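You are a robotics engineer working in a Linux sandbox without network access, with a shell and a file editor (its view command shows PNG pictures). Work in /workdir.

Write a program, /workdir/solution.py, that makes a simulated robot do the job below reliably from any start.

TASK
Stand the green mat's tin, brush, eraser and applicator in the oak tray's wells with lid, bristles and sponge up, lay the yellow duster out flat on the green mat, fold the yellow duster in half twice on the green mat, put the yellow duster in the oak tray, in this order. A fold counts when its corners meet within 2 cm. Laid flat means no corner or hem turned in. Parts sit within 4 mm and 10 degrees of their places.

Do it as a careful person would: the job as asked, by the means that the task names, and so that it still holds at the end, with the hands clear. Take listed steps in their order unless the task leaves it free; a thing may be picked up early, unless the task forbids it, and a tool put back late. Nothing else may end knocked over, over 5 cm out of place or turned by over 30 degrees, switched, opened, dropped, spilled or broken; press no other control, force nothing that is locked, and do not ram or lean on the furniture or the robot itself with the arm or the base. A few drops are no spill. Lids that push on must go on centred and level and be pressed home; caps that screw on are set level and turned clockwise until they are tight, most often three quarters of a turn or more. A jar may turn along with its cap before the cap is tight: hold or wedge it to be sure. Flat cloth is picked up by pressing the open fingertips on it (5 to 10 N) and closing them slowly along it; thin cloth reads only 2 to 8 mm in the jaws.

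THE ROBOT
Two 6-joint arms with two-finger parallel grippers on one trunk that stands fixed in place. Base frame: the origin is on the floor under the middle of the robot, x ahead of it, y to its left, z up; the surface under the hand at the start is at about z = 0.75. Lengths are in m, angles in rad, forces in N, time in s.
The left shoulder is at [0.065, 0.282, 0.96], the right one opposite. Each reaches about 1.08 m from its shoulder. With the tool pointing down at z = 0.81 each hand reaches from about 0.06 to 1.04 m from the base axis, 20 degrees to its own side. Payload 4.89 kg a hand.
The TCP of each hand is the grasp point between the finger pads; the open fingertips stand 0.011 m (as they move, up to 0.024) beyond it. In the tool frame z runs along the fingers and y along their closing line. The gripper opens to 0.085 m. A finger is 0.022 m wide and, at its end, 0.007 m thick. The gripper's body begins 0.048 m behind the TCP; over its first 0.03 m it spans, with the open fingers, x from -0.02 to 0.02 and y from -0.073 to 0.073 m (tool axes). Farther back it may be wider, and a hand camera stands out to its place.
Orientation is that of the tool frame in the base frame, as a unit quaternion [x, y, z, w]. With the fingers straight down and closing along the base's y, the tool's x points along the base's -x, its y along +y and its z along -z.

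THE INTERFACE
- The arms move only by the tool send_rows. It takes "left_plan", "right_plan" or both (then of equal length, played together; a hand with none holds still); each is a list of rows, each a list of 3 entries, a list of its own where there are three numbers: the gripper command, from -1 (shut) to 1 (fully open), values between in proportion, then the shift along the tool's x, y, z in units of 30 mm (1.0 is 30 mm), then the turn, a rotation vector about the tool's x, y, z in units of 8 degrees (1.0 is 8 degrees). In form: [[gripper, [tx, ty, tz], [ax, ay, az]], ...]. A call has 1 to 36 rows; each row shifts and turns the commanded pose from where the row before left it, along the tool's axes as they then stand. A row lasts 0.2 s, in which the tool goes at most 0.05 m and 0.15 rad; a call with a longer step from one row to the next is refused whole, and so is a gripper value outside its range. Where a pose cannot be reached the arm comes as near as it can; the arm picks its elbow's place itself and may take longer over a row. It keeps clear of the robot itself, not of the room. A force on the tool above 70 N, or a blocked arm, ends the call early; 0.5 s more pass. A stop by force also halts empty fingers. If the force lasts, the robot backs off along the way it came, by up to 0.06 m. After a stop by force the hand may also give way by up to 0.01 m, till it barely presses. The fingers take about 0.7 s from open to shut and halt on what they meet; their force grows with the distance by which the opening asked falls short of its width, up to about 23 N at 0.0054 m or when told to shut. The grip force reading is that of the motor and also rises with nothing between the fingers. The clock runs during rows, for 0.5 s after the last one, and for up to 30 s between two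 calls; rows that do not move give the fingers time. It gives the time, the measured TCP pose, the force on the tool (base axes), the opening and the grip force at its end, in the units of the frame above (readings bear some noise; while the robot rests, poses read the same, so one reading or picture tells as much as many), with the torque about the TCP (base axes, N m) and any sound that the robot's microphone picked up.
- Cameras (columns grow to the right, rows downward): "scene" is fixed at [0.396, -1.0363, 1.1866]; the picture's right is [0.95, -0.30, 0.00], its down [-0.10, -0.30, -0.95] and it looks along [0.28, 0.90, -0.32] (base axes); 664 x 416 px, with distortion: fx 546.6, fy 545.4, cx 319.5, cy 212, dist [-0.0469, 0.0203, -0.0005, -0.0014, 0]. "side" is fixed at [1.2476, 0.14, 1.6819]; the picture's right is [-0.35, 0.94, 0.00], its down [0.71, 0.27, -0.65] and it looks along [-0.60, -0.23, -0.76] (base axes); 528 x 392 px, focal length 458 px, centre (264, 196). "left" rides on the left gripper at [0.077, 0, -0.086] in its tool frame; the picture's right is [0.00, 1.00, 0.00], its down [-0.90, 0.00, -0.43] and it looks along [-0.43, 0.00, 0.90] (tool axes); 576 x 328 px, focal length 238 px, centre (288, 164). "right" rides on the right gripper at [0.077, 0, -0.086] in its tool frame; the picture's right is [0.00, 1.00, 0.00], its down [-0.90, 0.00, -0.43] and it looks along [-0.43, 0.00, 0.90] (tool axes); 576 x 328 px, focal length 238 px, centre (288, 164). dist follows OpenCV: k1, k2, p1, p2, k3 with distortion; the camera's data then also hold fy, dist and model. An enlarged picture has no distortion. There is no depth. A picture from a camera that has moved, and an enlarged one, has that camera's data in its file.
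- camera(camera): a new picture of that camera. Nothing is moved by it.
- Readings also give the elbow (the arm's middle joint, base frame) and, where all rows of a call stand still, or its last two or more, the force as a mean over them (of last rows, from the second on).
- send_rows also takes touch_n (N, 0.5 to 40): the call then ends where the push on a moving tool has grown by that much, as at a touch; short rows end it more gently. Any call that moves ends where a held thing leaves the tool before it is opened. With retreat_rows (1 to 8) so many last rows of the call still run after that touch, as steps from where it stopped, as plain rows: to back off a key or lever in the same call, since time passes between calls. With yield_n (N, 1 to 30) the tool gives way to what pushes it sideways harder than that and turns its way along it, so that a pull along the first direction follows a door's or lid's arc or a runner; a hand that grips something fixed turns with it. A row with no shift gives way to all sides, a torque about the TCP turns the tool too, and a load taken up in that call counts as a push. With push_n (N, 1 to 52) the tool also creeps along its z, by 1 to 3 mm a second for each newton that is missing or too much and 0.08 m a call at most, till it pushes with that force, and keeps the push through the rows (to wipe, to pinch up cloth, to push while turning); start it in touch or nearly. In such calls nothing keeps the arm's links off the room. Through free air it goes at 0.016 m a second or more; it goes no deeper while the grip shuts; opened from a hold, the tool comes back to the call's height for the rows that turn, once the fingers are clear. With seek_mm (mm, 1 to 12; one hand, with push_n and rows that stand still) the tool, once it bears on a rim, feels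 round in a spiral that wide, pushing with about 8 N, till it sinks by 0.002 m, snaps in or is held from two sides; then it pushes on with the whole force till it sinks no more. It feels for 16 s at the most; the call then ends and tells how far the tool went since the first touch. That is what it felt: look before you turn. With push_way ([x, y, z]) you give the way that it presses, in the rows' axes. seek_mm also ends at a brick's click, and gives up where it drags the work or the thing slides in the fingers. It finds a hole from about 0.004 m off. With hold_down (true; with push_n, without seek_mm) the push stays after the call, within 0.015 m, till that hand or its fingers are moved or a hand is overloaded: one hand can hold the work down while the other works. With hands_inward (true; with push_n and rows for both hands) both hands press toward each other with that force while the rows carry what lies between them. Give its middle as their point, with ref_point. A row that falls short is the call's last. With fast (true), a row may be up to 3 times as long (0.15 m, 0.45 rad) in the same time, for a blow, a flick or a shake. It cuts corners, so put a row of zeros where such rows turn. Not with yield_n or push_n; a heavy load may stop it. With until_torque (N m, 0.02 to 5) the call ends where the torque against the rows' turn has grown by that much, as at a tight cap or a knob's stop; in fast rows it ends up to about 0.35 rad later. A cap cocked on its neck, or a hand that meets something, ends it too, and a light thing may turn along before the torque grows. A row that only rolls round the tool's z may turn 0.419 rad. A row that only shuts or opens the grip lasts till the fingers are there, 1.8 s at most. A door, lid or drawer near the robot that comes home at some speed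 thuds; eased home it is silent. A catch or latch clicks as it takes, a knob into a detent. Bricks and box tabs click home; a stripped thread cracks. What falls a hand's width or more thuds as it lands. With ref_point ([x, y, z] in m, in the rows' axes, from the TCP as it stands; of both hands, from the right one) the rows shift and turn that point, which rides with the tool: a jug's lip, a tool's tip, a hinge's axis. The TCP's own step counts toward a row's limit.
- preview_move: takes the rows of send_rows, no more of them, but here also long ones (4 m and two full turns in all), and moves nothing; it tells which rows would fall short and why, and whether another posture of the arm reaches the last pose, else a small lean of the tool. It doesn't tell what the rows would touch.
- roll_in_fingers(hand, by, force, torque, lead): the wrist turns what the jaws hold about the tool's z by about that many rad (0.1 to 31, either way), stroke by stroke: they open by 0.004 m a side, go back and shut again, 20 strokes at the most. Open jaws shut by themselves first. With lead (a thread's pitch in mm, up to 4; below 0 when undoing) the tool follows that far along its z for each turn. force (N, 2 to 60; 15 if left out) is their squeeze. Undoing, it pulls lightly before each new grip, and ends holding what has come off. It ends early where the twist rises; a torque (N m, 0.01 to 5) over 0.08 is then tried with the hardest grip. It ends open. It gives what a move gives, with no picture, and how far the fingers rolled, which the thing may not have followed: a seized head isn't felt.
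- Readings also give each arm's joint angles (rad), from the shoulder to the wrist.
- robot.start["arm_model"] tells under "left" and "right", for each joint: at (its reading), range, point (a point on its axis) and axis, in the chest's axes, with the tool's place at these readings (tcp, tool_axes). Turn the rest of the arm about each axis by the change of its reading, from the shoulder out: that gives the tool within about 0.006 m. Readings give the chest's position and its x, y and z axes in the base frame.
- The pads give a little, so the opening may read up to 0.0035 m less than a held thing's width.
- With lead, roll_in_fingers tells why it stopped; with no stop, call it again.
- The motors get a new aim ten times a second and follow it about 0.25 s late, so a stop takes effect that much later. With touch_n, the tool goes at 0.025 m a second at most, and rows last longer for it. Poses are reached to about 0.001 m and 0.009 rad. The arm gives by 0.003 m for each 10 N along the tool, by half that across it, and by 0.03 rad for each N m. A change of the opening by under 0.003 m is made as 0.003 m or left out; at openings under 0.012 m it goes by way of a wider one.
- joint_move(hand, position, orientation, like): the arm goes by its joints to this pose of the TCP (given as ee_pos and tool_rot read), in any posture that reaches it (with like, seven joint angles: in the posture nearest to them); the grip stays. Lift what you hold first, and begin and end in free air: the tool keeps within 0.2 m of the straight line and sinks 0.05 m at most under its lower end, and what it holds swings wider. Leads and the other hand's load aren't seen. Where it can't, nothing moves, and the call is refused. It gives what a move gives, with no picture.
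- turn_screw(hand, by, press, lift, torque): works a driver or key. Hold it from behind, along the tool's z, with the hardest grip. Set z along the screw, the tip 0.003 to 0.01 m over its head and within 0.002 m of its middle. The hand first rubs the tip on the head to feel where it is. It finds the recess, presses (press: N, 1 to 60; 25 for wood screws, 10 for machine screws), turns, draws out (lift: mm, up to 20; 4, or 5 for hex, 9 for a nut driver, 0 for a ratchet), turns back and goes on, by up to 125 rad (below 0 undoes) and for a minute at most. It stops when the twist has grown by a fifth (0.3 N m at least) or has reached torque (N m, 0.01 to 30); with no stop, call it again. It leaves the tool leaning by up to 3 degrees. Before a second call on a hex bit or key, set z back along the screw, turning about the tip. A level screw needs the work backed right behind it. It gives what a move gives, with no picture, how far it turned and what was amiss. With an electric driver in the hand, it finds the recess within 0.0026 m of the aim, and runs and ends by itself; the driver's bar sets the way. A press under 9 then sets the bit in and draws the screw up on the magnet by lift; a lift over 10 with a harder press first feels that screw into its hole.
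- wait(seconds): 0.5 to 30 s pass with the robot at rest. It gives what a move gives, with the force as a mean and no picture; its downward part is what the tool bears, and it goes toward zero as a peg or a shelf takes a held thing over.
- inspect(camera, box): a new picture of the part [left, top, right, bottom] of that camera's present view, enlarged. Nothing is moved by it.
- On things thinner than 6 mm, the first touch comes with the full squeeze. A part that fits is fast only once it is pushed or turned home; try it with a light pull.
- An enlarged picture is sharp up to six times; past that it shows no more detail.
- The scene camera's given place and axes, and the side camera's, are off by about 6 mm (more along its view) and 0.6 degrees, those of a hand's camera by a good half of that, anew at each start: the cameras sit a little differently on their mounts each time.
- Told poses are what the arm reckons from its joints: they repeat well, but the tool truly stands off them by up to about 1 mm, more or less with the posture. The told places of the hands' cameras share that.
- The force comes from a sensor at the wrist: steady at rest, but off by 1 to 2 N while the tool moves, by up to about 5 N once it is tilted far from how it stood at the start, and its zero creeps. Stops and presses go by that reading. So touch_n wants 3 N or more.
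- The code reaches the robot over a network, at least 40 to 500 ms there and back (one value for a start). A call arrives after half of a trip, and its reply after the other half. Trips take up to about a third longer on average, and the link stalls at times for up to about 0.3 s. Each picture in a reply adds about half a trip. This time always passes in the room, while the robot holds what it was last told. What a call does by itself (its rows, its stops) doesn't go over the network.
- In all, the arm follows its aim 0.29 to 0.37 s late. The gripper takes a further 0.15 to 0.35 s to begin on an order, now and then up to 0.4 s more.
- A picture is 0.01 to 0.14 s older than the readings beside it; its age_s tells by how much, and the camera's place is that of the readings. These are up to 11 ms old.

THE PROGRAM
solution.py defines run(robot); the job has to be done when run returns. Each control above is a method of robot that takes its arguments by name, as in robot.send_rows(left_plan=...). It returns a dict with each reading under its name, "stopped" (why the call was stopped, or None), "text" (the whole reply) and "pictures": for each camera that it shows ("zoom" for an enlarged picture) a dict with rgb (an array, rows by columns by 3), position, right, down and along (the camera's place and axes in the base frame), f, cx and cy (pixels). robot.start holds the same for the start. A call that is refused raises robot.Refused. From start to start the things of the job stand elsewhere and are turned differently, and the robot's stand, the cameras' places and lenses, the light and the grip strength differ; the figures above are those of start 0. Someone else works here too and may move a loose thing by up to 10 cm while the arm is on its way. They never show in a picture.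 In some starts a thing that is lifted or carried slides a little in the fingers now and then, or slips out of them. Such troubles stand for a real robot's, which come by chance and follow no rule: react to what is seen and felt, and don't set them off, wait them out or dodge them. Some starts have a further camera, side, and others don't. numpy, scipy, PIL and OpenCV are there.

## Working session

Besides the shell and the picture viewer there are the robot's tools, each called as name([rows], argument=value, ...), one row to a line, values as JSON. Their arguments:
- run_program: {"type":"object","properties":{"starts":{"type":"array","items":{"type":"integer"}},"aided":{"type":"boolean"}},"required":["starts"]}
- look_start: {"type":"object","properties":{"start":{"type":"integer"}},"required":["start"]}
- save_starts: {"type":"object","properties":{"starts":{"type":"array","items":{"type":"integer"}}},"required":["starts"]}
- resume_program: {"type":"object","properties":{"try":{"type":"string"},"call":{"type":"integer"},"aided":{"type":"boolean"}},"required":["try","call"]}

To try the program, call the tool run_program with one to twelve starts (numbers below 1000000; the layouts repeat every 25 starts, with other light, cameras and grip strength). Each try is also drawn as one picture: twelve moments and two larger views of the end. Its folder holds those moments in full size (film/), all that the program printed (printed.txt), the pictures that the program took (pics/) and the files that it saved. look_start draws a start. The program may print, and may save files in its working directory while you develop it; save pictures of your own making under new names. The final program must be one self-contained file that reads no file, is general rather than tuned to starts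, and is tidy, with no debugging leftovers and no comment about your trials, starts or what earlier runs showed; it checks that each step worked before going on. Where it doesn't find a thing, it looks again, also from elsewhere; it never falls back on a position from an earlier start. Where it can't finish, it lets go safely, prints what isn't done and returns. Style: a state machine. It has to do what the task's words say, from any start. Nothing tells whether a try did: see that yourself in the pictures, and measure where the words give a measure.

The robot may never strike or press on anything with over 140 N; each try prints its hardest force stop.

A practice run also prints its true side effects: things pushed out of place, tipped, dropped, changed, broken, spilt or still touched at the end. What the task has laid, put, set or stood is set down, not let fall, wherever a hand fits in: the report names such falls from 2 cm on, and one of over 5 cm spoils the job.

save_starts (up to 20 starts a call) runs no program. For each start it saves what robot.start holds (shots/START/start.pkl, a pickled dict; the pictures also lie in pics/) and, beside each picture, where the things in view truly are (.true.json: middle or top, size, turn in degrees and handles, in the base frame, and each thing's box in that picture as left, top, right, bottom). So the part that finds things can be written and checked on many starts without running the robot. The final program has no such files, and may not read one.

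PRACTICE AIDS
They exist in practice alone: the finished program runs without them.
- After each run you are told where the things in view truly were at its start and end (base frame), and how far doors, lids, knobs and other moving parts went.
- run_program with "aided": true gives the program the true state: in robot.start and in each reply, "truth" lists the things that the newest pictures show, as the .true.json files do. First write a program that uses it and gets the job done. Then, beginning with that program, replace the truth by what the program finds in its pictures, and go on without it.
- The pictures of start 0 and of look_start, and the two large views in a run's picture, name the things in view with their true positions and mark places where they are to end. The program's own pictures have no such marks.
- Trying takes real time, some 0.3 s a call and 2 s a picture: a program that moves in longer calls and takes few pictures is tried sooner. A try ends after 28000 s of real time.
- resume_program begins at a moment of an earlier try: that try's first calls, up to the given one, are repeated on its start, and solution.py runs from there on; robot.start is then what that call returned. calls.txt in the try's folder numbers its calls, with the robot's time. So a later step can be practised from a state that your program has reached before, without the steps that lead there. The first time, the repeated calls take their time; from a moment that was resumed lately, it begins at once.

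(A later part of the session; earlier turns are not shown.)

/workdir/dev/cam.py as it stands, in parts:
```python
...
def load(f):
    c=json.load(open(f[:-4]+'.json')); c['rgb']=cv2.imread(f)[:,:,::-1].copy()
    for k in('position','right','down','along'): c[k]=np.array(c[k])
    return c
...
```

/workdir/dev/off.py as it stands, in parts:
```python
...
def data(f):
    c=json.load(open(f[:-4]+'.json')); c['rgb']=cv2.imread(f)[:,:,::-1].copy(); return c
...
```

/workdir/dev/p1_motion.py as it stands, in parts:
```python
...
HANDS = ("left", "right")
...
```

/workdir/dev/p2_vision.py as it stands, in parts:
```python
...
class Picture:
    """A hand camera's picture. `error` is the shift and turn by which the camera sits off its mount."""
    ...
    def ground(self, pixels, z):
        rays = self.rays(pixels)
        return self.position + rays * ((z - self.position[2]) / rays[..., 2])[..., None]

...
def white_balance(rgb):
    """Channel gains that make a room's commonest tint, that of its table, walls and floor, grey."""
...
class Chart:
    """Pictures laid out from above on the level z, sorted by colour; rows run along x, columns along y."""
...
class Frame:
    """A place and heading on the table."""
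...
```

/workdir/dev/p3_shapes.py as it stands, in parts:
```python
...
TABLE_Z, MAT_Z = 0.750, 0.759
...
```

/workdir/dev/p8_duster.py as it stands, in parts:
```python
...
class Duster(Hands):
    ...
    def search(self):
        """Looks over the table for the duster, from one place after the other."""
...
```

run_program(starts=[216,217,218,219,220,221,222,223,224,225,226,227])

```text
start 216: the program ran to its end; ended at 1279 s after 507 calls; force stops 0; side effects: none; picture: runs/090_start216/film.png
truly, at the start (base frame, m): red dubbin tin middle [0.573, 0.072, 0.773], turned -45.0 degrees; goat-hair buffing brush middle [0.59, -0.013, 0.779], turned -4.0 degrees; sponge-tipped applicator middle [0.592, -0.142, 0.794], turned -90.0 degrees; suede eraser middle [0.592, -0.077, 0.781], turned -10.0 degrees; yellow duster middle [0.632, 0.21, 0.766], its own corners [[0.528, 0.258, 0.754], [0.532, 0.184, 0.759], [0.721, 0.2, 0.751], [0.638, 0.281, 0.753]], 29% lying open; green mat top [0.75, -0.36, 0.759], turned -180.0 degrees; oak tray top [0.858, -0.025, 0.765], turned 180.0 degrees; canvas white lid middle [0.85, 0.26, 0.764], turned -105.0 degrees; steel applicator holder middle [0.592, -0.142, 0.766], turned -90.0 degrees; black polish lid middle [0.86, 0.16, 0.764], turned -80.0 degrees; canvas white tin middle [0.85, 0.26, 0.758], turned -105.0 degrees; black polish tin middle [0.86, 0.16, 0.758], turned -80.0 degrees; black polish dauber middle [0.862, 0.38, 0.764], turned 10.0 degrees; oak valet tray middle [0.812, -0.025, 0.774], turned -90.0 degrees; white-bristled dauber middle [0.863, 0.44, 0.764], turned 5.0 degrees; brown polish lid middle [0.95, 0.22, 0.764], turned -60.0 degrees
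truly, at the end (base frame, m): red dubbin tin middle [0.713, 0.039, 0.779], turned -9.0 degrees; goat-hair buffing brush middle [0.691, -0.062, 0.785], turned -90.0 degrees; sponge-tipped applicator middle [0.736, -0.098, 0.796], turned -50.0 degrees; suede eraser middle [0.735, -0.039, 0.787], turned -90.0 degrees; yellow duster middle [0.859, -0.024, 0.768], its own corners [[0.927, -0.093, 0.766], [0.93, -0.095, 0.766], [0.929, -0.092, 0.767], [0.924, -0.091, 0.779]], 27% lying open; green mat top [0.75, -0.36, 0.759], turned -180.0 degrees; oak tray top [0.858, -0.025, 0.765], turned -180.0 degrees
The duster lies flat, 0.297 by 0.297 m.
fold: the strip's end did not come to lie straight
The duster lies flat, 0.291 by 0.297 m.
The duster lies folded on the mat, its corners within 0.009 m.
The duster lies in the tray, its corners within 0.006 m.

start 217: the program ran to its end; ended at 732 s after 365 calls; force stops 0; side effects: none; picture: runs/090_start217/film.png
truly, at the start (base frame, m): red dubbin tin middle [0.674, 0.238, 0.773], turned 155.0 degrees; goat-hair buffing brush middle [0.66, 0.089, 0.779], turned -147.0 degrees; sponge-tipped applicator middle [0.692, 0.008, 0.794], turned -90.0 degrees; suede eraser middle [0.641, -0.065, 0.781], turned 170.0 degrees; yellow duster middle [0.755, 0.397, 0.766], its own corners [[0.671, 0.43, 0.751], [0.65, 0.361, 0.759], [0.86, 0.364, 0.751], [0.814, 0.496, 0.758]], 33% lying open; green mat top [0.85, -0.21, 0.759], turned 180.0 degrees; oak tray top [0.958, 0.125, 0.765], turned 180.0 degrees; steel applicator holder middle [0.692, 0.008, 0.766], turned -90.0 degrees; green mat middle [0.85, -0.09, 0.754], turned -90.0 degrees
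truly, at the end (base frame, m): red dubbin tin middle [0.815, 0.19, 0.779], turned 163.0 degrees; goat-hair buffing brush middle [0.791, 0.086, 0.785], turned -90.0 degrees; sponge-tipped applicator middle [0.836, 0.051, 0.796], turned -50.0 degrees; suede eraser middle [0.836, 0.111, 0.787], turned 90.0 degrees; yellow duster middle [0.954, 0.125, 0.768], its own corners [[1.019, 0.051, 0.767], [1.02, 0.051, 0.769], [1.022, 0.05, 0.771], [1.014, 0.052, 0.766]], 26% lying open; green mat top [0.85, -0.21, 0.759], turned 180.0 degrees; oak tray top [0.958, 0.125, 0.765], turned 180.0 degrees
truly, parts that move: brown carton back bottom flap turns from 90 (shut) to 0 (open) degrees: 0 at the start, 0 to 0 on the way, 0 at the end; brown carton right bottom flap turns from 90 (shut) to 0 (open) degrees: -0 at the start, -0 to -0 on the way, -0 at the end; brown carton front bottom flap turns from 90 (shut) to 0 (open) degrees: 0 at the start, 0 to 0 on the way, 0 at the end; brown carton left bottom flap turns from 90 (shut) to 0 (open) degrees: 0 at the start, 0 to 0 on the way, 0 at the end
stow: the eraser had to be stood level on the mat first
The duster lies flat, 0.299 by 0.296 m.
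The duster lies folded on the mat, its corners within 0.007 m.
The duster lies in the tray, its corners within 0.003 m.

start 218: the program ran to its end; ended at 776 s after 367 calls; force stops 0; side effects: none; picture: runs/090_start218/film.png
truly, at the start (base frame, m): red dubbin tin middle [0.626, 0.123, 0.773], turned -157.0 degrees; goat-hair buffing brush middle [0.64, 0.037, 0.779], turned -4.0 degrees; sponge-tipped applicator middle [0.642, -0.092, 0.794], turned -90.0 degrees; suede eraser middle [0.59, -0.051, 0.781], turned 61.0 degrees; yellow duster middle [0.667, 0.306, 0.77], its own corners [[0.584, 0.334, 0.755], [0.58, 0.26, 0.76], [0.769, 0.305, 0.751], [0.673, 0.401, 0.758]], 24% lying open; green mat top [0.8, -0.31, 0.759], turned 180.0 degrees; oak tray top [0.908, 0.025, 0.765], turned 180.0 degrees; steel applicator holder middle [0.642, -0.092, 0.766], turned -90.0 degrees; canvas white lid middle [0.9, 0.31, 0.764], turned -105.0 degrees; black polish lid middle [0.91, 0.21, 0.764], turned -80.0 degrees; canvas white tin middle [0.9, 0.31, 0.758], turned -105.0 degrees; green mat middle [0.8, -0.19, 0.754], turned -90.0 degrees; black polish tin middle [0.91, 0.21, 0.758], turned -80.0 degrees; black polish dauber middle [0.912, 0.43, 0.764], turned 10.0 degrees; oak valet tray middle [0.862, 0.025, 0.774], turned -90.0 degrees
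truly, at the end (base frame, m): red dubbin tin middle [0.765, 0.089, 0.779], turned -136.0 degrees; goat-hair buffing brush middle [0.742, -0.012, 0.785], turned -90.0 degrees; sponge-tipped applicator middle [0.786, -0.049, 0.796], turned -50.0 degrees; suede eraser middle [0.786, 0.011, 0.787], turned 90.0 degrees; yellow duster middle [0.915, 0.022, 0.768], its own corners [[0.989, -0.044, 0.776], [0.989, -0.041, 0.771], [0.991, -0.044, 0.767], [0.989, -0.04, 0.766]], 26% lying open; green mat top [0.8, -0.31, 0.759], turned 180.0 degrees; oak tray top [0.908, 0.025, 0.765], turned 180.0 degrees
stow: it has been moved
stow: the eraser had to be stood level on the mat first
The duster lies flat, 0.298 by 0.296 m.
The duster lies folded on the mat, its corners within 0.010 m.
The duster lies in the tray, its corners within 0.005 m.

start 219: the program ran to its end; ended at 2819 s after 1237 calls; force stops 0; side effects: none; picture: runs/090_start219/film.png
truly, at the start (base frame, m): red dubbin tin middle [0.683, 0.107, 0.773], turned -95.0 degrees; goat-hair buffing brush middle [0.681, 0.037, 0.779], turned 11.0 degrees; sponge-tipped applicator middle [0.692, -0.042, 0.794], turned -90.0 degrees; suede eraser middle [0.621, 0.142, 0.772], turned 91.0 degrees; yellow duster middle [0.752, 0.378, 0.764], its own corners [[0.653, 0.383, 0.751], [0.654, 0.315, 0.758], [0.837, 0.398, 0.751], [0.808, 0.509, 0.751]], 37% lying open; green mat top [0.85, -0.26, 0.759], turned 180.0 degrees; oak tray top [0.958, 0.075, 0.765], turned 180.0 degrees; steel applicator holder middle [0.692, -0.042, 0.766], turned -90.0 degrees; canvas white lid middle [0.95, 0.36, 0.764], turned -105.0 degrees; green mat middle [0.85, -0.14, 0.754], turned -90.0 degrees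; canvas white tin middle [0.95, 0.36, 0.758], turned -105.0 degrees; black polish dauber middle [0.962, 0.48, 0.764], turned 10.0 degrees
truly, at the end (base frame, m): red dubbin tin middle [0.813, 0.138, 0.779], turned -76.0 degrees; goat-hair buffing brush middle [0.792, 0.037, 0.785], turned -90.0 degrees; sponge-tipped applicator middle [0.836, 0.002, 0.796], turned -50.0 degrees; suede eraser middle [0.836, 0.061, 0.787], turned 90.0 degrees; yellow duster middle [0.975, 0.084, 0.769], its own corners [[1.051, 0.025, 0.766], [1.05, 0.042, 0.78], [1.052, 0.031, 0.765], [1.052, 0.029, 0.766]], 25% lying open; green mat top [0.85, -0.26, 0.759], turned 180.0 degrees; oak tray top [0.958, 0.075, 0.765], turned 180.0 degrees
stow: the eraser had to be stood level on the mat first
spread: a hand was stopped: stopped in row 31 (right hand): the held thing left the tool; the commanded pose is now the measured one
The duster lies flat, 0.296 by 0.298 m.
fold: the strip's end did not come to lie straight
spread: no two opposite corners of the duster could be taken
The duster lies flat, 0.294 by 0.297 m.
The duster lies folded on the mat, its corners within 0.008 m.
check_tray: the duster did not arrive folded in the tray
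The duster lies flat, 0.297 by 0.294 m.
The duster lies folded on the mat, its corners within 0.009 m.
The duster lies in the tray, its corners within 0.015 m.

start 220: the program ran to its end; ended at 3733 s after 1574 calls; force stops 0; side effects: none; picture: runs/090_start220/film.png
truly, at the start (base frame, m): red dubbin tin middle [0.654, 0.109, 0.773], turned -142.0 degrees; goat-hair buffing brush middle [0.611, -0.043, 0.779], turned -93.0 degrees; sponge-tipped applicator middle [0.642, -0.142, 0.794], turned -90.0 degrees; suede eraser middle [0.589, -0.167, 0.781], turned -71.0 degrees; yellow duster middle [0.697, 0.272, 0.767], its own corners [[0.594, 0.292, 0.767], [0.609, 0.218, 0.76], [0.791, 0.275, 0.751], [0.755, 0.376, 0.759]], 28% lying open; green mat top [0.8, -0.36, 0.759], turned 180.0 degrees; oak tray top [0.908, -0.025, 0.765], turned 180.0 degrees; steel applicator holder middle [0.642, -0.142, 0.766], turned -90.0 degrees; green mat middle [0.8, -0.24, 0.754], turned -90.0 degrees
truly, at the end (base frame, m): red dubbin tin middle [0.765, 0.038, 0.779], turned -136.0 degrees; goat-hair buffing brush middle [0.742, -0.064, 0.785], turned -90.0 degrees; sponge-tipped applicator middle [0.787, -0.098, 0.796], turned -110.0 degrees; suede eraser middle [0.786, -0.039, 0.787], turned -90.0 degrees; yellow duster middle [0.917, -0.024, 0.769], its own corners [[0.991, -0.081, 0.766], [0.995, -0.086, 0.766], [0.995, -0.084, 0.768], [0.98, -0.08, 0.784]], 25% lying open; green mat top [0.801, -0.36, 0.759], turned -180.0 degrees; oak tray top [0.909, -0.025, 0.765], turned -180.0 degrees
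stow: the tin had to be stood level on the mat first
The duster lies flat, 0.290 by 0.299 m.
fold: the strip's end did not come to lie straight
spread: the duster's lowest corner was missed
The duster lies flat, 0.288 by 0.297 m.
fold: the strip's end did not come to lie straight
The duster lies flat, 0.292 by 0.296 m.
fold: the strip's end did not come to lie straight
The duster lies flat, 0.293 by 0.297 m.
fold: the strip's end did not come to lie straight
The duster lies flat, 0.295 by 0.294 m.
fold: the strip's end did not come to lie straight
smooth: an arm did not get where it was to go: stopped in row 2 (left hand): the arm was blocked (arm near the other arm); the commanded pose is now the measured one
smooth: an arm did not get where it was to go: stopped in row 3 (left hand): the arm was blocked (arm near the other arm); the commanded pose is now the measured one
The duster lies flat, 0.297 by 0.296 m.
The duster lies folded on the mat, its corners within 0.015 m.
The duster lies in the tray, its corners within 0.011 m.

start 221: the program ran to its end; ended at 754 s after 322 calls; force stops 0; side effects: none; picture: runs/090_start221/film.png
truly, at the start (base frame, m): red dubbin tin middle [0.512, 0.145, 0.773], turned -125.0 degrees; goat-hair buffing brush middle [0.54, 0.037, 0.779], turned -4.0 degrees; sponge-tipped applicator middle [0.542, -0.092, 0.794], turned -90.0 degrees; suede eraser middle [0.522, -0.037, 0.781], turned -10.0 degrees; yellow duster middle [0.602, 0.334, 0.767], its own corners [[0.51, 0.343, 0.751], [0.517, 0.264, 0.76], [0.683, 0.359, 0.751], [0.583, 0.421, 0.761]], 31% lying open; green mat top [0.7, -0.31, 0.759], turned 180.0 degrees; oak tray top [0.808, 0.025, 0.765], turned 180.0 degrees; steel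 applicator holder middle [0.542, -0.092, 0.766], turned -90.0 degrees; green mat middle [0.7, -0.19, 0.754], turned -90.0 degrees; canvas white lid middle [0.8, 0.31, 0.764], turned -105.0 degrees; oak valet tray middle [0.762, 0.025, 0.774], turned -90.0 degrees; black polish dauber middle [0.812, 0.43, 0.764], turned 10.0 degrees; canvas white tin middle [0.8, 0.31, 0.758], turned -105.0 degrees; white-bristled dauber middle [0.813, 0.49, 0.764], turned 5.0 degrees; black polish lid middle [0.81, 0.21, 0.764], turned -80.0 degrees; black polish tin middle [0.81, 0.21, 0.758], turned -80.0 degrees
truly, at the end (base frame, m): red dubbin tin middle [0.663, 0.088, 0.779], turned -104.0 degrees; goat-hair buffing brush middle [0.64, -0.014, 0.785], turned -90.0 degrees; sponge-tipped applicator middle [0.685, -0.049, 0.796], turned -50.0 degrees; suede eraser middle [0.685, 0.009, 0.787], turned -90.0 degrees; yellow duster middle [0.804, 0.025, 0.768], its own corners [[0.869, -0.046, 0.767], [0.865, -0.051, 0.773], [0.866, -0.049, 0.775], [0.868, -0.049, 0.766]], 25% lying open; green mat top [0.7, -0.31, 0.759], turned 180.0 degrees; oak tray top [0.806, 0.024, 0.765], turned -180.0 degrees
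stow: the eraser did not go into its well
The duster lies flat, 0.297 by 0.296 m.
The duster lies folded on the mat, its corners within 0.009 m.
The duster lies in the tray, its corners within 0.004 m.

start 222: the program ran to its end; ended at 1294 s after 572 calls; force stops 0; side effects: none; picture: runs/090_start222/film.png
truly, at the start (base frame, m): red dubbin tin middle [0.705, 0.175, 0.773], turned -124.0 degrees; goat-hair buffing brush middle [0.69, 0.087, 0.779], turned -4.0 degrees; sponge-tipped applicator middle [0.692, -0.042, 0.794], turned -90.0 degrees; suede eraser middle [0.654, 0.012, 0.781], turned 140.0 degrees; yellow duster middle [0.745, 0.307, 0.765], its own corners [[0.667, 0.325, 0.751], [0.644, 0.265, 0.76], [0.841, 0.289, 0.751], [0.785, 0.4, 0.751]], 32% lying open; green mat top [0.85, -0.26, 0.759], turned 180.0 degrees; oak tray top [0.958, 0.075, 0.765], turned 180.0 degrees; steel applicator holder middle [0.692, -0.042, 0.766], turned -90.0 degrees; canvas white lid middle [0.95, 0.36, 0.764], turned -105.0 degrees; black polish lid middle [0.96, 0.26, 0.764], turned -80.0 degrees; canvas white tin middle [0.95, 0.36, 0.758], turned -105.0 degrees; black polish tin middle [0.96, 0.26, 0.758], turned -80.0 degrees; black polish dauber middle [0.962, 0.48, 0.764], turned 10.0 degrees; oak valet tray middle [0.912, 0.075, 0.774], turned -90.0 degrees; white-bristled dauber middle [0.963, 0.54, 0.764], turned 5.0 degrees; green mat middle [0.85, -0.14, 0.754], turned -90.0 degrees
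truly, at the end (base frame, m): red dubbin tin middle [0.814, 0.14, 0.779], turned -103.0 degrees; goat-hair buffing brush middle [0.792, 0.038, 0.785], turned -90.0 degrees; sponge-tipped applicator middle [0.836, 0.002, 0.796], turned -52.0 degrees; suede eraser middle [0.837, 0.061, 0.787], turned 90.0 degrees; yellow duster middle [0.963, 0.074, 0.768], its own corners [[1.047, 0.029, 0.778], [1.043, 0.039, 0.784], [1.048, 0.03, 0.766], [1.048, 0.026, 0.766]], 26% lying open; green mat top [0.85, -0.26, 0.759], turned 180.0 degrees; oak tray top [0.958, 0.075, 0.765], turned 180.0 degrees
truly, parts that move: brown carton back bottom flap turns from 90 (shut) to 0 (open) degrees: 0 at the start, 0 to 0 on the way, 0 at the end; brown carton right bottom flap turns from 90 (shut) to 0 (open) degrees: -0 at the start, -0 to -0 on the way, -0 at the end; brown carton front bottom flap turns from 90 (shut) to 0 (open) degrees: 0 at the start, 0 to 0 on the way, 0 at the end; brown carton left bottom flap turns from 90 (shut) to 0 (open) degrees: 0 at the start, 0 to 0 on the way, 0 at the end
The duster lies flat, 0.294 by 0.298 m.
The duster lies folded on the mat, its corners within 0.006 m.
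The duster lies in the tray, its corners within 0.007 m.

start 223: the program ran to its end; ended at 640 s after 330 calls; force stops 0; side effects: none; picture: runs/090_start223/film.png
truly, at the start (base frame, m): red dubbin tin middle [0.592, 0.015, 0.773], turned -90.0 degrees; goat-hair buffing brush middle [0.598, -0.08, 0.779], turned -70.0 degrees; sponge-tipped applicator middle [0.592, -0.192, 0.794], turned -90.0 degrees; suede eraser middle [0.531, -0.118, 0.781], turned -61.0 degrees; yellow duster middle [0.622, 0.151, 0.767], its own corners [[0.537, 0.183, 0.751], [0.53, 0.105, 0.759], [0.717, 0.154, 0.751], [0.619, 0.238, 0.751]], 26% lying open; green mat top [0.75, -0.41, 0.759], turned -180.0 degrees; oak tray top [0.858, -0.075, 0.765], turned -180.0 degrees; steel applicator holder middle [0.592, -0.192, 0.766], turned -90.0 degrees; green mat middle [0.75, -0.29, 0.754], turned -90.0 degrees; canvas white lid middle [0.85, 0.21, 0.764], turned -105.0 degrees; black polish lid middle [0.86, 0.11, 0.764], turned -80.0 degrees; canvas white tin middle [0.85, 0.21, 0.758], turned -105.0 degrees; black polish tin middle [0.86, 0.11, 0.758], turned -80.0 degrees; black polish dauber middle [0.862, 0.33, 0.764], turned 10.0 degrees; oak valet tray middle [0.812, -0.075, 0.774], turned -90.0 degrees; brown polish lid middle [0.95, 0.17, 0.764], turned -60.0 degrees
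truly, at the end (base frame, m): red dubbin tin middle [0.712, -0.01, 0.779], turned -50.0 degrees; goat-hair buffing brush middle [0.689, -0.112, 0.785], turned -91.0 degrees; sponge-tipped applicator middle [0.734, -0.147, 0.796], turned -50.0 degrees; suede eraser middle [0.735, -0.088, 0.787], turned -90.0 degrees; yellow duster middle [0.854, -0.076, 0.768], its own corners [[0.919, -0.149, 0.767], [0.923, -0.147, 0.772], [0.919, -0.148, 0.779], [0.915, -0.148, 0.766]], 26% lying open; green mat top [0.75, -0.41, 0.759], turned -180.0 degrees; oak tray top [0.856, -0.074, 0.765], turned 180.0 degrees; steel applicator holder middle [0.592, -0.192, 0.766], turned -90.0 degrees
truly, parts that move: brown carton back bottom flap turns from 90 (shut) to 0 (open) degrees: 0 at the start, 0 to 0 on the way, 0 at the end; brown carton right bottom flap turns from 90 (shut) to 0 (open) degrees: -0 at the start, -0 to -0 on the way, -0 at the end; brown carton front bottom flap turns from 90 (shut) to 0 (open) degrees: 0 at the start, 0 to 0 on the way, 0 at the end; brown carton left bottom flap turns from 90 (shut) to 0 (open) degrees: 0 at the start, 0 to 0 on the way, 0 at the end
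stow: the eraser had to be stood level on the mat first
The duster lies flat, 0.297 by 0.294 m.
The duster lies folded on the mat, its corners within 0.011 m.
The duster lies in the tray, its corners within 0.008 m.

start 224: the program ran to its end; ended at 661 s after 313 calls; force stops 0; side effects: none; picture: runs/090_start224/film.png
truly, at the start (base frame, m): red dubbin tin middle [0.541, 0.115, 0.773], turned -81.0 degrees; goat-hair buffing brush middle [0.59, 0.037, 0.779], turned -4.0 degrees; sponge-tipped applicator middle [0.592, -0.092, 0.794], turned -90.0 degrees; suede eraser middle [0.592, -0.027, 0.781], turned -10.0 degrees; yellow duster middle [0.64, 0.335, 0.767], its own corners [[0.559, 0.347, 0.751], [0.556, 0.275, 0.76], [0.718, 0.346, 0.755], [0.688, 0.443, 0.751]], 28% lying open; green mat top [0.75, -0.31, 0.759], turned 180.0 degrees; oak tray top [0.858, 0.025, 0.765], turned 180.0 degrees; steel applicator holder middle [0.592, -0.092, 0.766], turned -90.0 degrees; green mat middle [0.75, -0.19, 0.754], turned -90.0 degrees; oak valet tray middle [0.812, 0.025, 0.774], turned -90.0 degrees; black polish lid middle [0.86, 0.21, 0.764], turned -80.0 degrees
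truly, at the end (base frame, m): red dubbin tin middle [0.713, 0.088, 0.779], turned -69.0 degrees; goat-hair buffing brush middle [0.691, -0.013, 0.785], turned -89.0 degrees; sponge-tipped applicator middle [0.735, -0.048, 0.796], turned -50.0 degrees; suede eraser middle [0.736, 0.01, 0.787], turned -89.0 degrees; yellow duster middle [0.86, 0.023, 0.768], its own corners [[0.929, -0.048, 0.767], [0.932, -0.046, 0.767], [0.932, -0.049, 0.772], [0.927, -0.046, 0.766]], 26% lying open; green mat top [0.75, -0.31, 0.759], turned 180.0 degrees; oak tray top [0.858, 0.025, 0.765], turned -180.0 degrees
The duster lies flat, 0.298 by 0.297 m.
The duster lies folded on the mat, its corners within 0.008 m.
The duster lies in the tray, its corners within 0.006 m.

start 225: the program ran to its end; ended at 3501 s after 1436 calls; force stops 0; side effects: none; picture: runs/090_start225/film.png
truly, at the start (base frame, m): red dubbin tin middle [0.521, 0.118, 0.773], turned 77.0 degrees; goat-hair buffing brush middle [0.54, 0.037, 0.779], turned -4.0 degrees; sponge-tipped applicator middle [0.542, -0.092, 0.794], turned -90.0 degrees; suede eraser middle [0.527, -0.018, 0.781], turned 10.0 degrees; yellow duster middle [0.605, 0.263, 0.768], its own corners [[0.503, 0.282, 0.759], [0.525, 0.203, 0.759], [0.692, 0.275, 0.751], [0.612, 0.379, 0.751]], 28% lying open; green mat top [0.7, -0.31, 0.759], turned 180.0 degrees; oak tray top [0.808, 0.025, 0.765], turned 180.0 degrees; green mat middle [0.7, -0.19, 0.754], turned -90.0 degrees; steel applicator holder middle [0.542, -0.092, 0.766], turned -90.0 degrees; canvas white lid middle [0.8, 0.31, 0.764], turned -105.0 degrees; canvas white tin middle [0.8, 0.31, 0.758], turned -105.0 degrees; black polish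 lid middle [0.81, 0.21, 0.764], turned -80.0 degrees; black polish tin middle [0.81, 0.21, 0.758], turned -80.0 degrees; black polish dauber middle [0.812, 0.43, 0.764], turned 10.0 degrees; oak valet tray middle [0.762, 0.025, 0.774], turned -90.0 degrees; white-bristled dauber middle [0.813, 0.49, 0.764], turned 5.0 degrees
truly, at the end (base frame, m): red dubbin tin middle [0.664, 0.09, 0.779], turned 114.0 degrees; goat-hair buffing brush middle [0.639, -0.013, 0.785], turned -91.0 degrees; sponge-tipped applicator middle [0.683, -0.049, 0.796], turned -51.0 degrees; suede eraser middle [0.684, 0.011, 0.787], turned -91.0 degrees; yellow duster middle [0.621, -0.317, 0.765], its own corners [[0.508, -0.148, 0.76], [0.696, -0.292, 0.765], [0.66, -0.514, 0.76], [0.722, -0.289, 0.778]], 35% lying open; green mat top [0.7, -0.31, 0.759], turned -180.0 degrees; oak tray top [0.806, 0.022, 0.765], turned 179.0 degrees
stow: the brush did not go into its well
The duster lies flat, 0.296 by 0.293 m.
fold: the strip's end did not come to lie straight
The duster lies flat, 0.292 by 0.295 m.
The duster lies folded on the mat, its corners within 0.010 m.
check_tray: the duster did not arrive folded in the tray
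The duster lies flat, 0.292 by 0.295 m.
fold: the strip's end did not come to lie straight
lay_out: the duster is not in the fingers
Not done: the duster laid flat
Not done: the duster folded twice
Not done: the duster in the tray

start 226: the program ran to its end; ended at 933 s after 442 calls; force stops 0; side effects: none; picture: runs/090_start226/film.png
truly, at the start (base frame, m): red dubbin tin middle [0.709, 0.241, 0.773], turned -167.0 degrees; goat-hair buffing brush middle [0.67, 0.138, 0.779], turned -46.0 degrees; sponge-tipped applicator middle [0.692, 0.008, 0.794], turned -90.0 degrees; suede eraser middle [0.641, 0.055, 0.781], turned 1.0 degrees; yellow duster middle [0.73, 0.434, 0.765], its own corners [[0.626, 0.467, 0.751], [0.628, 0.387, 0.76], [0.809, 0.44, 0.751], [0.78, 0.547, 0.753]], 33% lying open; green mat top [0.85, -0.21, 0.759], turned 180.0 degrees; oak tray top [0.958, 0.125, 0.765], turned 180.0 degrees; steel applicator holder middle [0.692, 0.008, 0.766], turned -90.0 degrees; green mat middle [0.85, -0.09, 0.754], turned -90.0 degrees; canvas white lid middle [0.95, 0.41, 0.764], turned -105.0 degrees
truly, at the end (base frame, m): red dubbin tin middle [0.814, 0.19, 0.779], turned -147.0 degrees; goat-hair buffing brush middle [0.791, 0.088, 0.785], turned -90.0 degrees; sponge-tipped applicator middle [0.837, 0.053, 0.796], turned -50.0 degrees; suede eraser middle [0.837, 0.113, 0.787], turned -90.0 degrees; yellow duster middle [0.957, 0.13, 0.768], its own corners [[1.018, 0.053, 0.766], [1.017, 0.059, 0.777], [1.016, 0.055, 0.782], [1.016, 0.059, 0.765]], 26% lying open; green mat top [0.85, -0.21, 0.759], turned 180.0 degrees; oak tray top [0.958, 0.126, 0.765], turned 180.0 degrees
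The duster lies flat, 0.298 by 0.297 m.
The duster lies folded on the mat, its corners within 0.010 m.
check_tray: the duster does not lie as a folded square
The duster lies flat, 0.300 by 0.295 m.
The duster lies folded on the mat, its corners within 0.014 m.
The duster lies in the tray, its corners within 0.005 m.

start 227: the program ran to its end; ended at 729 s after 367 calls; force stops 0; side effects: none; picture: runs/090_start227/film.png
truly, at the start (base frame, m): red dubbin tin middle [0.689, 0.256, 0.773], turned -132.0 degrees; goat-hair buffing brush middle [0.689, 0.166, 0.779], turned 159.0 degrees; sponge-tipped applicator middle [0.692, 0.008, 0.794], turned -90.0 degrees; suede eraser middle [0.631, 0.068, 0.781], turned -128.0 degrees; yellow duster middle [0.746, 0.414, 0.765], its own corners [[0.633, 0.411, 0.751], [0.663, 0.341, 0.76], [0.825, 0.438, 0.751], [0.782, 0.528, 0.753]], 31% lying open; green mat top [0.85, -0.21, 0.759], turned 180.0 degrees; oak tray top [0.958, 0.125, 0.765], turned 180.0 degrees; steel applicator holder middle [0.692, 0.008, 0.766], turned -90.0 degrees; green mat middle [0.85, -0.09, 0.754], turned -90.0 degrees
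truly, at the end (base frame, m): red dubbin tin middle [0.813, 0.188, 0.779], turned -93.0 degrees; goat-hair buffing brush middle [0.791, 0.086, 0.785], turned 90.0 degrees; sponge-tipped applicator middle [0.836, 0.051, 0.796], turned -50.0 degrees; suede eraser middle [0.835, 0.111, 0.787], turned -90.0 degrees; yellow duster middle [0.963, 0.128, 0.77], its own corners [[1.031, 0.062, 0.766], [1.03, 0.05, 0.773], [1.033, 0.057, 0.775], [1.026, 0.065, 0.765]], 25% lying open; green mat top [0.85, -0.21, 0.759], turned 180.0 degrees; oak tray top [0.958, 0.125, 0.765], turned 180.0 degrees
stow: the tin had to be stood level on the mat first
stow: the eraser had to be stood level on the mat first
The duster lies flat, 0.298 by 0.296 m.
The duster lies folded on the mat, its corners within 0.010 m.
The duster lies in the tray, its corners within 0.008 m.
```

```bash
cd /workdir/runs/090_start220; ls; ls pics | wc -l; ls pics | head -5; sed -n '1,3p;300,312p' calls.txt | cut -c1-260; cat /workdir/dev/offc.py; cat /workdir/dev/pb.py | head -40
```

```text
calls.txt
film
film.png
pics
printed.txt
solution.py
430
000_left.json
000_left.png
000_right.json
000_right.png
000_scene.json
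1 1.6 s send_rows
2 3.3 s send_rows
3 3.4 s camera
300 606.7 s send_rows
301 608.8 s send_rows
302 610.4 s send_rows
303 612.3 s send_rows
304 613.4 s send_rows
305 617.2 s send_rows
306 619.3 s send_rows
307 620.8 s send_rows
308 622.8 s send_rows
309 623.9 s send_rows
310 628.6 s send_rows
311 628.8 s inspect
312 629.8 s send_rows
from off import *
from p8_duster import *
import pickle,subprocess
def state(run): return pickle.load(open(f'/workdir/runs/{run}/state.pkl','rb'))
def picat(run,call,hand=None,st=None):
    L=[l.split() for l in open(f'/workdir/runs/{run}/log.txt') if l.split()[1] in('camera','inspect')]
    fs=sorted([f for f in glob.glob(f'/workdir/runs/{run}/pics/*.png') if '/000_' not in f],key=lambda f:int(f.split('/')[-1].split('_')[0]))[-len(L):]
    k=max(i for i,l in enumerate(L) if int(l[0])<=call and 'scene' not in l[3])
    h='left' if 'left' in L[k][3] else 'right'; s=state(st or run)
    return Picture(data(fs[k]),s[0][h],s[1][h])
def draw(o,marks=(),txt=''):
    ch=o.blob.chart; im=np.ascontiguousarray(np.clip(ch.rgb,0,255).astype(np.uint8))
    ix=lambda p:tuple(int(round(v)) for v in ((np.array(p)-ch.origin)/ch.cell)[::-1])
    for p in o.line[::2]: im[ix(p)[::-1]]=(255,0,0)
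    for p,t in marks: cv2.circle(im,ix(p),3,(0,255,255),1); cv2.putText(im,t,ix(p),0,0.4,(255,255,255))
    cv2.putText(im,txt,(3,15),0,0.5,(255,0,255),1)
    return im
"""pb.py COLS WIDTH RUN:tag[:from-to] ... : hand picture before each note line with the tag ('box'), or scene picture at TRUTH lines ('@hang')"""
import sys,glob,re; sys.path.insert(0,'/workdir/dev')
import cv2,numpy as np
def pics(run):
    L=[l.split() for l in open(f'/workdir/runs/{run}/log.txt') if l.split()[1] in('camera','inspect')]
    fs=sorted([f for f in glob.glob(f'/workdir/runs/{run}/pics/*.png') if '/000_' not in f],key=lambda f:int(f.split('/')[-1].split('_')[0]))
    fs=[f for f in fs]
    return L,fs
ims=[]
W=int(sys.argv[2]); C=int(sys.argv[1])
for a in sys.argv[3:]:
    p=a.split(':'); run=p[0]; lo,hi=map(int,p[2].split('-')) if len(p)>2 else (0,99999)
    L,fs=pics(run); fs=fs[-len(L):]
    for l in open(f'/workdir/runs/{run}/notes.txt'):
        w=l.split(); n=int(w[0])
        if not lo<=n<=hi: continue
        for tag in p[1].split(','):
            if tag[0]=='@' and w[2]=='TRUTH' and w[3]==tag[1:]: k=max(i for i,x in enumerate(L) if int(x[0])<=n)
            elif w[2]==tag: k=max(i for i,x in enumerate(L) if int(x[0])<=n and 'scene' not in x[3] and 'side' not in x[3])
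            else: continue
            im=cv2.imread(fs[k])
            if tag[0]=='@':
                hsv=cv2.cvtColor(im,cv2.COLOR_BGR2HSV); m=cv2.morphologyEx(cv2.inRange(hsv,(19,150,90),(30,255,255)),cv2.MORPH_OPEN,np.ones((3,3)))
                c,lab,st,cen=cv2.connectedComponentsWithStats(m)
                if c>1:
                    j=1+st[1:,4].argmax(); cx,cy=cen[j]; h=max(70,int(max(st[j,2]/1.75,st[j,3])*0.7)); w2=int(h*1.756)
                    im=cv2.getRectSubPix(im,(2*w2,2*h),(cx,cy))
            im=cv2.resize(im,(W,W*328//576),interpolation=cv2.INTER_CUBIC if im.shape[1]<W else cv2.INTER_AREA); cv2.putText(im,f'{run[9:]}:{n} {tag}',(3,16),0,0.55,(255,0,255),2); ims.append(im)
while len(ims)%C: ims.append(ims[0]*0)
cv2.imwrite('/tmp/m.png',np.vstack([np.hstack(ims[i:i+C]) for i in range(0,len(ims),C)]))
```

```bash
cd /workdir/dev; cat off.py | head -30; ls /workdir/runs/090_start220/pics | sed -n '100,104p'; cat /workdir/runs/090_start220/pics/$(ls /workdir/runs/090_start220/pics | sed -n '101p') | head -c 700
cat > fo.py <<'EOF'
"""offline access to final-build runs"""
from off import *
from p8_duster import *
import json
MATS={0:(.70,-.19),13:(.70,-.19),21:(.70,-.19),1:(.85,-.09),2:(.85,-.09),10:(.85,-.09),17:(.85,-.09),3:(.85,-.14),15:(.85,-.14),19:(.85,-.14),22:(.85,-.14),4:(.85,-.29),5:(.70,-.14),6:(.75,-.24),8:(.75,-.24),9:(.75,-.24),11:(.75,-.24),16:(.75,-.24),7:(.75,-.09),12:(.8,-.14),14:(.75,-.19),24:(.75,-.19),18:(.8,-.19),20:(.8,-.24),23:(.75,-.29)}
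class Run:
    def __init__(s,run):
        s.dir=f'/workdir/runs/{run}'; s.n=int(re.search(r'start(\d+)',run).group(1)); s.mat=np.array(MATS[s.n%25]); s.tray=Frame(s.mat+(.062,.215),0.0)
        C=[l.split() for l in open(s.dir+'/calls.txt')]; s.calls=[(int(c[0]),float(c[1])) for c in C if c[3] in('camera','inspect')]
        fs=sorted([f for f in glob.glob(s.dir+'/pics/*.png') if '/000_' not in f],key=lambda f:int(f.split('/')[-1].split('_')[0]))
        s.files=fs[-len(s.calls):]; s.meta=[json.load(open(f[:-3]+'json')) for f in s.files]
        s.bal={h:white_balance(np.float32(data(f'{s.dir}/pics/000_{h}.png')['rgb'])) for h in HANDS}
    def pic(s,k,hand='left'): return Picture(data(s.files[k]),np.zeros(6),s.bal[hand])
def sheet(ims,C,W,f='/tmp/m.png'):
    out=[]
    for im,t in ims:
        im=cv2.resize(im,(W,W*im.shape[0]//im.shape[1]),interpolation=cv2.INTER_AREA if im.shape[1]>W else cv2.INTER_CUBIC); cv2.putText(im,t,(3,14),0,0.45,(255,0,255),1); out.append(im)
    while len(out)%C: out.append(out[0]*0)
    cv2.imwrite(f,np.vstack([np.hstack(out[i:i+C]) for i in range(0,len(out),C)]))
import re
EOF
cat > /tmp/l1.py <<'EOF'
from fo import *
r=Run(sys.argv[1]); print(len(r.files),len(r.calls))
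for k,(f,m,c) in enumerate(zip(r.files,r.meta,r.calls)):
    if 28<k<75: print(k,c,f.split('/')[-1],np.round(m['position'],2),np.round(m['along'],2),round(m['f']))
EOF
./py /tmp/l1.py 090_start220
```

```text
import json,cv2,numpy as np,glob,sys,time
np.set_printoptions(suppress=True,linewidth=170)
def data(f):
    c=json.load(open(f[:-4]+'.json')); c['rgb']=cv2.imread(f)[:,:,::-1].copy(); return c
def pics(run,pat='*'): return sorted(f for f in glob.glob(f'/workdir/runs/{run}/pics/{pat}.png'))
def show(ims,cols=3,w=520):
    out=[]
    for im in ims:
        im=np.clip(im,0,255).astype(np.uint8)
        if im.ndim==2: im=np.dstack([im]*3)
        out.append(cv2.resize(im,(w,int(w*im.shape[0]/im.shape[1])),interpolation=cv2.INTER_AREA))
    H=max(i.shape[0] for i in out); out=[np.vstack([i,np.zeros((H-i.shape[0],w,3),np.uint8)]) for i in out]
    while len(out)%cols: out.append(out[0]*0)
    cv2.imwrite('/tmp/m.png',np.vstack([np.hstack(out[k:k+cols]) for k in range(0,len(out),cols)])[:,:,::-1])
def truth(s):
    T={}
    for f in glob.glob(f'/workdir/shots/{s%25}/pics/*.true.json'):
        for t in json.load(open(f))['things']:
            if 'centre' in t: T[t['name']]=t
            elif t['name']=='oak tray' and 'top' in t: T['m']=np.array(t['top'][:2])-[.108,.215]
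    return T
KEYS=dict(tin='red dubbin tin',brush='goat-hair buffing brush',eraser='suede eraser',applicator='sponge-tipped applicator')
1184_zoom.png
1204_zoom.json
1204_zoom.png
120_zoom.json
120_zoom.png
{"position": [0.723, -0.3751, 1.2519], "right": [-0.4232, 0.906, -0.0038], "down": [0.8782, 0.4113, 0.2444], "along": [0.223, 0.1001, -0.9697], "f": 390.2, "cx": 286.4, "cy": 262.2, "age_s": 0.045}211 211
29 (125, 214.4) 153_zoom.png [ 0.8  -0.15  1.03] [ 0.35  0.17 -0.92] 407
30 (128, 217.9) 156_zoom.png [0.68 0.06 1.04] [ 0.32  0.21 -0.92] 410
31 (131, 221.8) 159_zoom.png [ 0.74 -0.04  1.14] [ 0.09  0.28 -0.96] 572
32 (134, 225.8) 163_zoom.png [ 0.77 -0.02  1.  ] [-0.22  0.1  -0.97] 352
33 (137, 235.3) 166_zoom.png [ 0.77 -0.02  1.  ] [ 0.11 -0.21 -0.97] 350
34 (140, 240.3) 170_zoom.png [ 0.64 -0.14  1.04] [ 0.22  0.1  -0.97] 734
35 (143, 243.6) 173_zoom.png [ 0.57 -0.17  0.97] [ 0.41  0.14 -0.9 ] 803
36 (156, 268.5) 188_zoom.png [ 0.79 -0.1   1.04] [ 0.22 -0.09 -0.97] 387
37 (159, 272.3) 191_zoom.png [ 0.77 -0.02  1.  ] [ 0.11 -0.21 -0.97] 350
38 (162, 275.3) 194_zoom.png [0.76 0.04 1.01] [ 0.12 -0.21 -0.97] 387
39 (165, 280.1) 197_zoom.png [ 0.74 -0.06  1.01] [ 0.21  0.11 -0.97] 389
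40 (168, 285.1) 201_zoom.png [ 0.79 -0.04  1.03] [ 0.11 -0.22 -0.97] 387
41 (171, 288.9) 204_zoom.png [ 0.79 -0.1   1.04] [ 0.23 -0.09 -0.97] 387
42 (174, 294.1) 207_left.png [ 0.52 -0.12  1.25] [ 0.43 -0.   -0.9 ] 238
43 (175, 294.3) 208_right.png [ 0.52 -0.47  1.25] [ 0.43 -0.   -0.9 ] 238
44 (178, 298.3) 211_left.png [0.54 0.21 1.25] [ 0.43 -0.   -0.9 ] 238
45 (181, 301.5) 215_zoom.png [0.72 0.28 1.18] [ 0.25  0.   -0.97] 391
46 (191, 326.8) 226_right.png [ 0.81 -0.54  0.92] [-0.23  0.97  0.  ] 238
47 (193, 329.3) 228_right.png [ 0.54 -0.51  0.94] [0.54 0.84 0.  ] 238
48 (195, 331.4) 230_right.png [ 0.59 -0.37  0.95] [0.54 0.84 0.  ] 238
49 (200, 342.4) 236_right.png [ 0.57 -0.51  0.92] [ 0.54  0.84 -0.  ] 238
50 (202, 344.9) 238_right.png [ 0.76 -0.52  0.94] [-0.23  0.97 -0.  ] 238
51 (204, 347.0) 240_right.png [ 0.74 -0.38  0.95] [-0.23  0.97 -0.  ] 238
52 (209, 358.0) 246_right.png [ 0.81 -0.54  0.92] [-0.23  0.97 -0.  ] 238
53 (211, 360.5) 248_right.png [ 0.54 -0.51  0.94] [ 0.54  0.84 -0.  ] 238
54 (213, 362.6) 250_right.png [ 0.59 -0.37  0.95] [ 0.54  0.84 -0.  ] 238
55 (225, 397.4) 264_zoom.png [ 0.76 -0.35  1.25] [ 0.   -0.24 -0.97] 389
56 (240, 441.8) 280_zoom.png [ 0.72 -0.37  1.25] [ 0.22  0.1  -0.97] 387
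57 (254, 486.4) 296_zoom.png [ 0.79 -0.38  1.25] [-0.1   0.22 -0.97] 385
58 (267, 510.6) 310_zoom.png [ 0.8  -0.38  1.2 ] [ 0.1  -0.22 -0.97] 391
59 (270, 517.5) 313_zoom.png [ 0.78 -0.4   1.3 ] [-0.11  0.23 -0.97] 385
60 (284, 556.5) 329_zoom.png [ 0.72 -0.38  1.25] [ 0.22  0.1  -0.97] 385
61 (298, 600.9) 344_zoom.png [ 0.79 -0.38  1.25] [-0.1   0.22 -0.97] 387
62 (311, 628.8) 358_zoom.png [ 0.79 -0.36  1.2 ] [ 0.11 -0.22 -0.97] 391
63 (331, 691.9) 379_zoom.png [ 0.62 -0.17  0.92] [ 0.43 -0.59 -0.69] 280
64 (337, 707.2) 386_zoom.png [ 0.7  -0.3   1.18] [ 0.24  0.   -0.97] 392
65 (346, 736.9) 396_right.png [ 0.81 -0.55  0.92] [-0.23  0.97  0.  ] 238
66 (348, 739.4) 398_right.png [ 0.6  -0.5   0.97] [ 0.53  0.85 -0.  ] 238
67 (350, 741.3) 400_right.png [ 0.66 -0.41  0.96] [ 0.53  0.85 -0.  ] 238
68 (355, 748.4) 405_right.png [ 0.57 -0.51  0.92] [ 0.53  0.85 -0.  ] 238
69 (357, 750.9) 407_right.png [ 0.83 -0.56  0.95] [-0.23  0.97  0.  ] 238
70 (359, 752.9) 409_right.png [ 0.81 -0.43  0.96] [-0.23  0.97  0.  ] 238
71 (364, 759.6) 414_right.png [ 0.81 -0.54  0.92] [-0.24  0.97  0.  ] 238
72 (366, 762.1) 416_right.png [ 0.59 -0.5   0.96] [ 0.53  0.85 -0.  ] 238
73 (368, 764.1) 418_right.png [ 0.66 -0.42  0.96] [ 0.53  0.85 -0.  ] 238
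74 (373, 771.6) 424_right.png [ 0.57 -0.51  0.92] [ 0.53  0.85 -0.  ] 238
```

```bash
cd /workdir/dev; cat > /tmp/l2.py <<'EOF'
from fo import *
ims=[]
for n in range(216,228):
    r=Run(f'090_start{n}')
    for k,(f,m,c) in enumerate(zip(r.files,r.meta,r.calls)):
        if 'zoom' in f and m['position'][2]<0.96 and m['along'][1]<-0.4 and c[1]>250:
            p=r.pic(k); 
            cen=p.ground(np.array([p.rgb.shape[1]/2,p.rgb.shape[0]/2]),MAT_Z+.003)
            ch=Chart([p],cen[:2]+(0.02,0),0.11,MAT_Z+.003,0.0008)
            nxt=r.meta[k+1]
            ok = abs(nxt['position'][2]-1.05)<0.06
            ims.append((np.ascontiguousarray(np.clip(ch.rgb*ch.seen[...,None],0,255).astype(np.uint8)[::-1,::-1,::-1]),f'{n}:{c[0]} {"ok" if ok else "FAIL"}'))
            print(n,k,c,np.round(cen,3),ok)
sheet(ims,6,250)
EOF
./py /tmp/l2.py
```

```text
216 51 (257, 589.8) [ 0.635 -0.293  0.762] False
216 76 (446, 1137.9) [ 0.636 -0.292  0.762] True
217 61 (304, 611.9) [ 0.738 -0.144  0.762] True
218 65 (319, 674.5) [ 0.688 -0.245  0.762] True
219 89 (531, 1179.5) [ 0.738 -0.191  0.762] False
219 160 (962, 2192.2) [ 0.738 -0.191  0.762] True
219 187 (1150, 2636.2) [ 0.736 -0.191  0.762] True
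220 63 (331, 691.9) [ 0.687 -0.294  0.762] False
220 88 (497, 1088.3) [ 0.686 -0.294  0.762] False
220 131 (847, 1953.1) [ 0.689 -0.295  0.762] False
220 141 (943, 2204.8) [ 0.688 -0.294  0.762] False
220 154 (1049, 2471.9) [ 0.687 -0.295  0.762] False
220 196 (1501, 3594.4) [ 0.686 -0.293  0.762] True
221 53 (274, 645.0) [ 0.586 -0.244  0.762] True
222 78 (482, 1114.6) [ 0.738 -0.194  0.762] True
223 53 (269, 526.5) [ 0.639 -0.341  0.762] True
224 51 (253, 539.1) [ 0.636 -0.246  0.762] True
225 66 (403, 937.0) [ 0.588 -0.244  0.762] False
225 94 (618, 1476.0) [ 0.588 -0.243  0.762] True
225 128 (875, 2133.0) [ 0.589 -0.243  0.762] False
226 50 (256, 508.2) [ 0.736 -0.143  0.762] True
226 67 (394, 842.3) [ 0.736 -0.142  0.762] True
227 63 (318, 631.7) [ 0.736 -0.141  0.762] True
```

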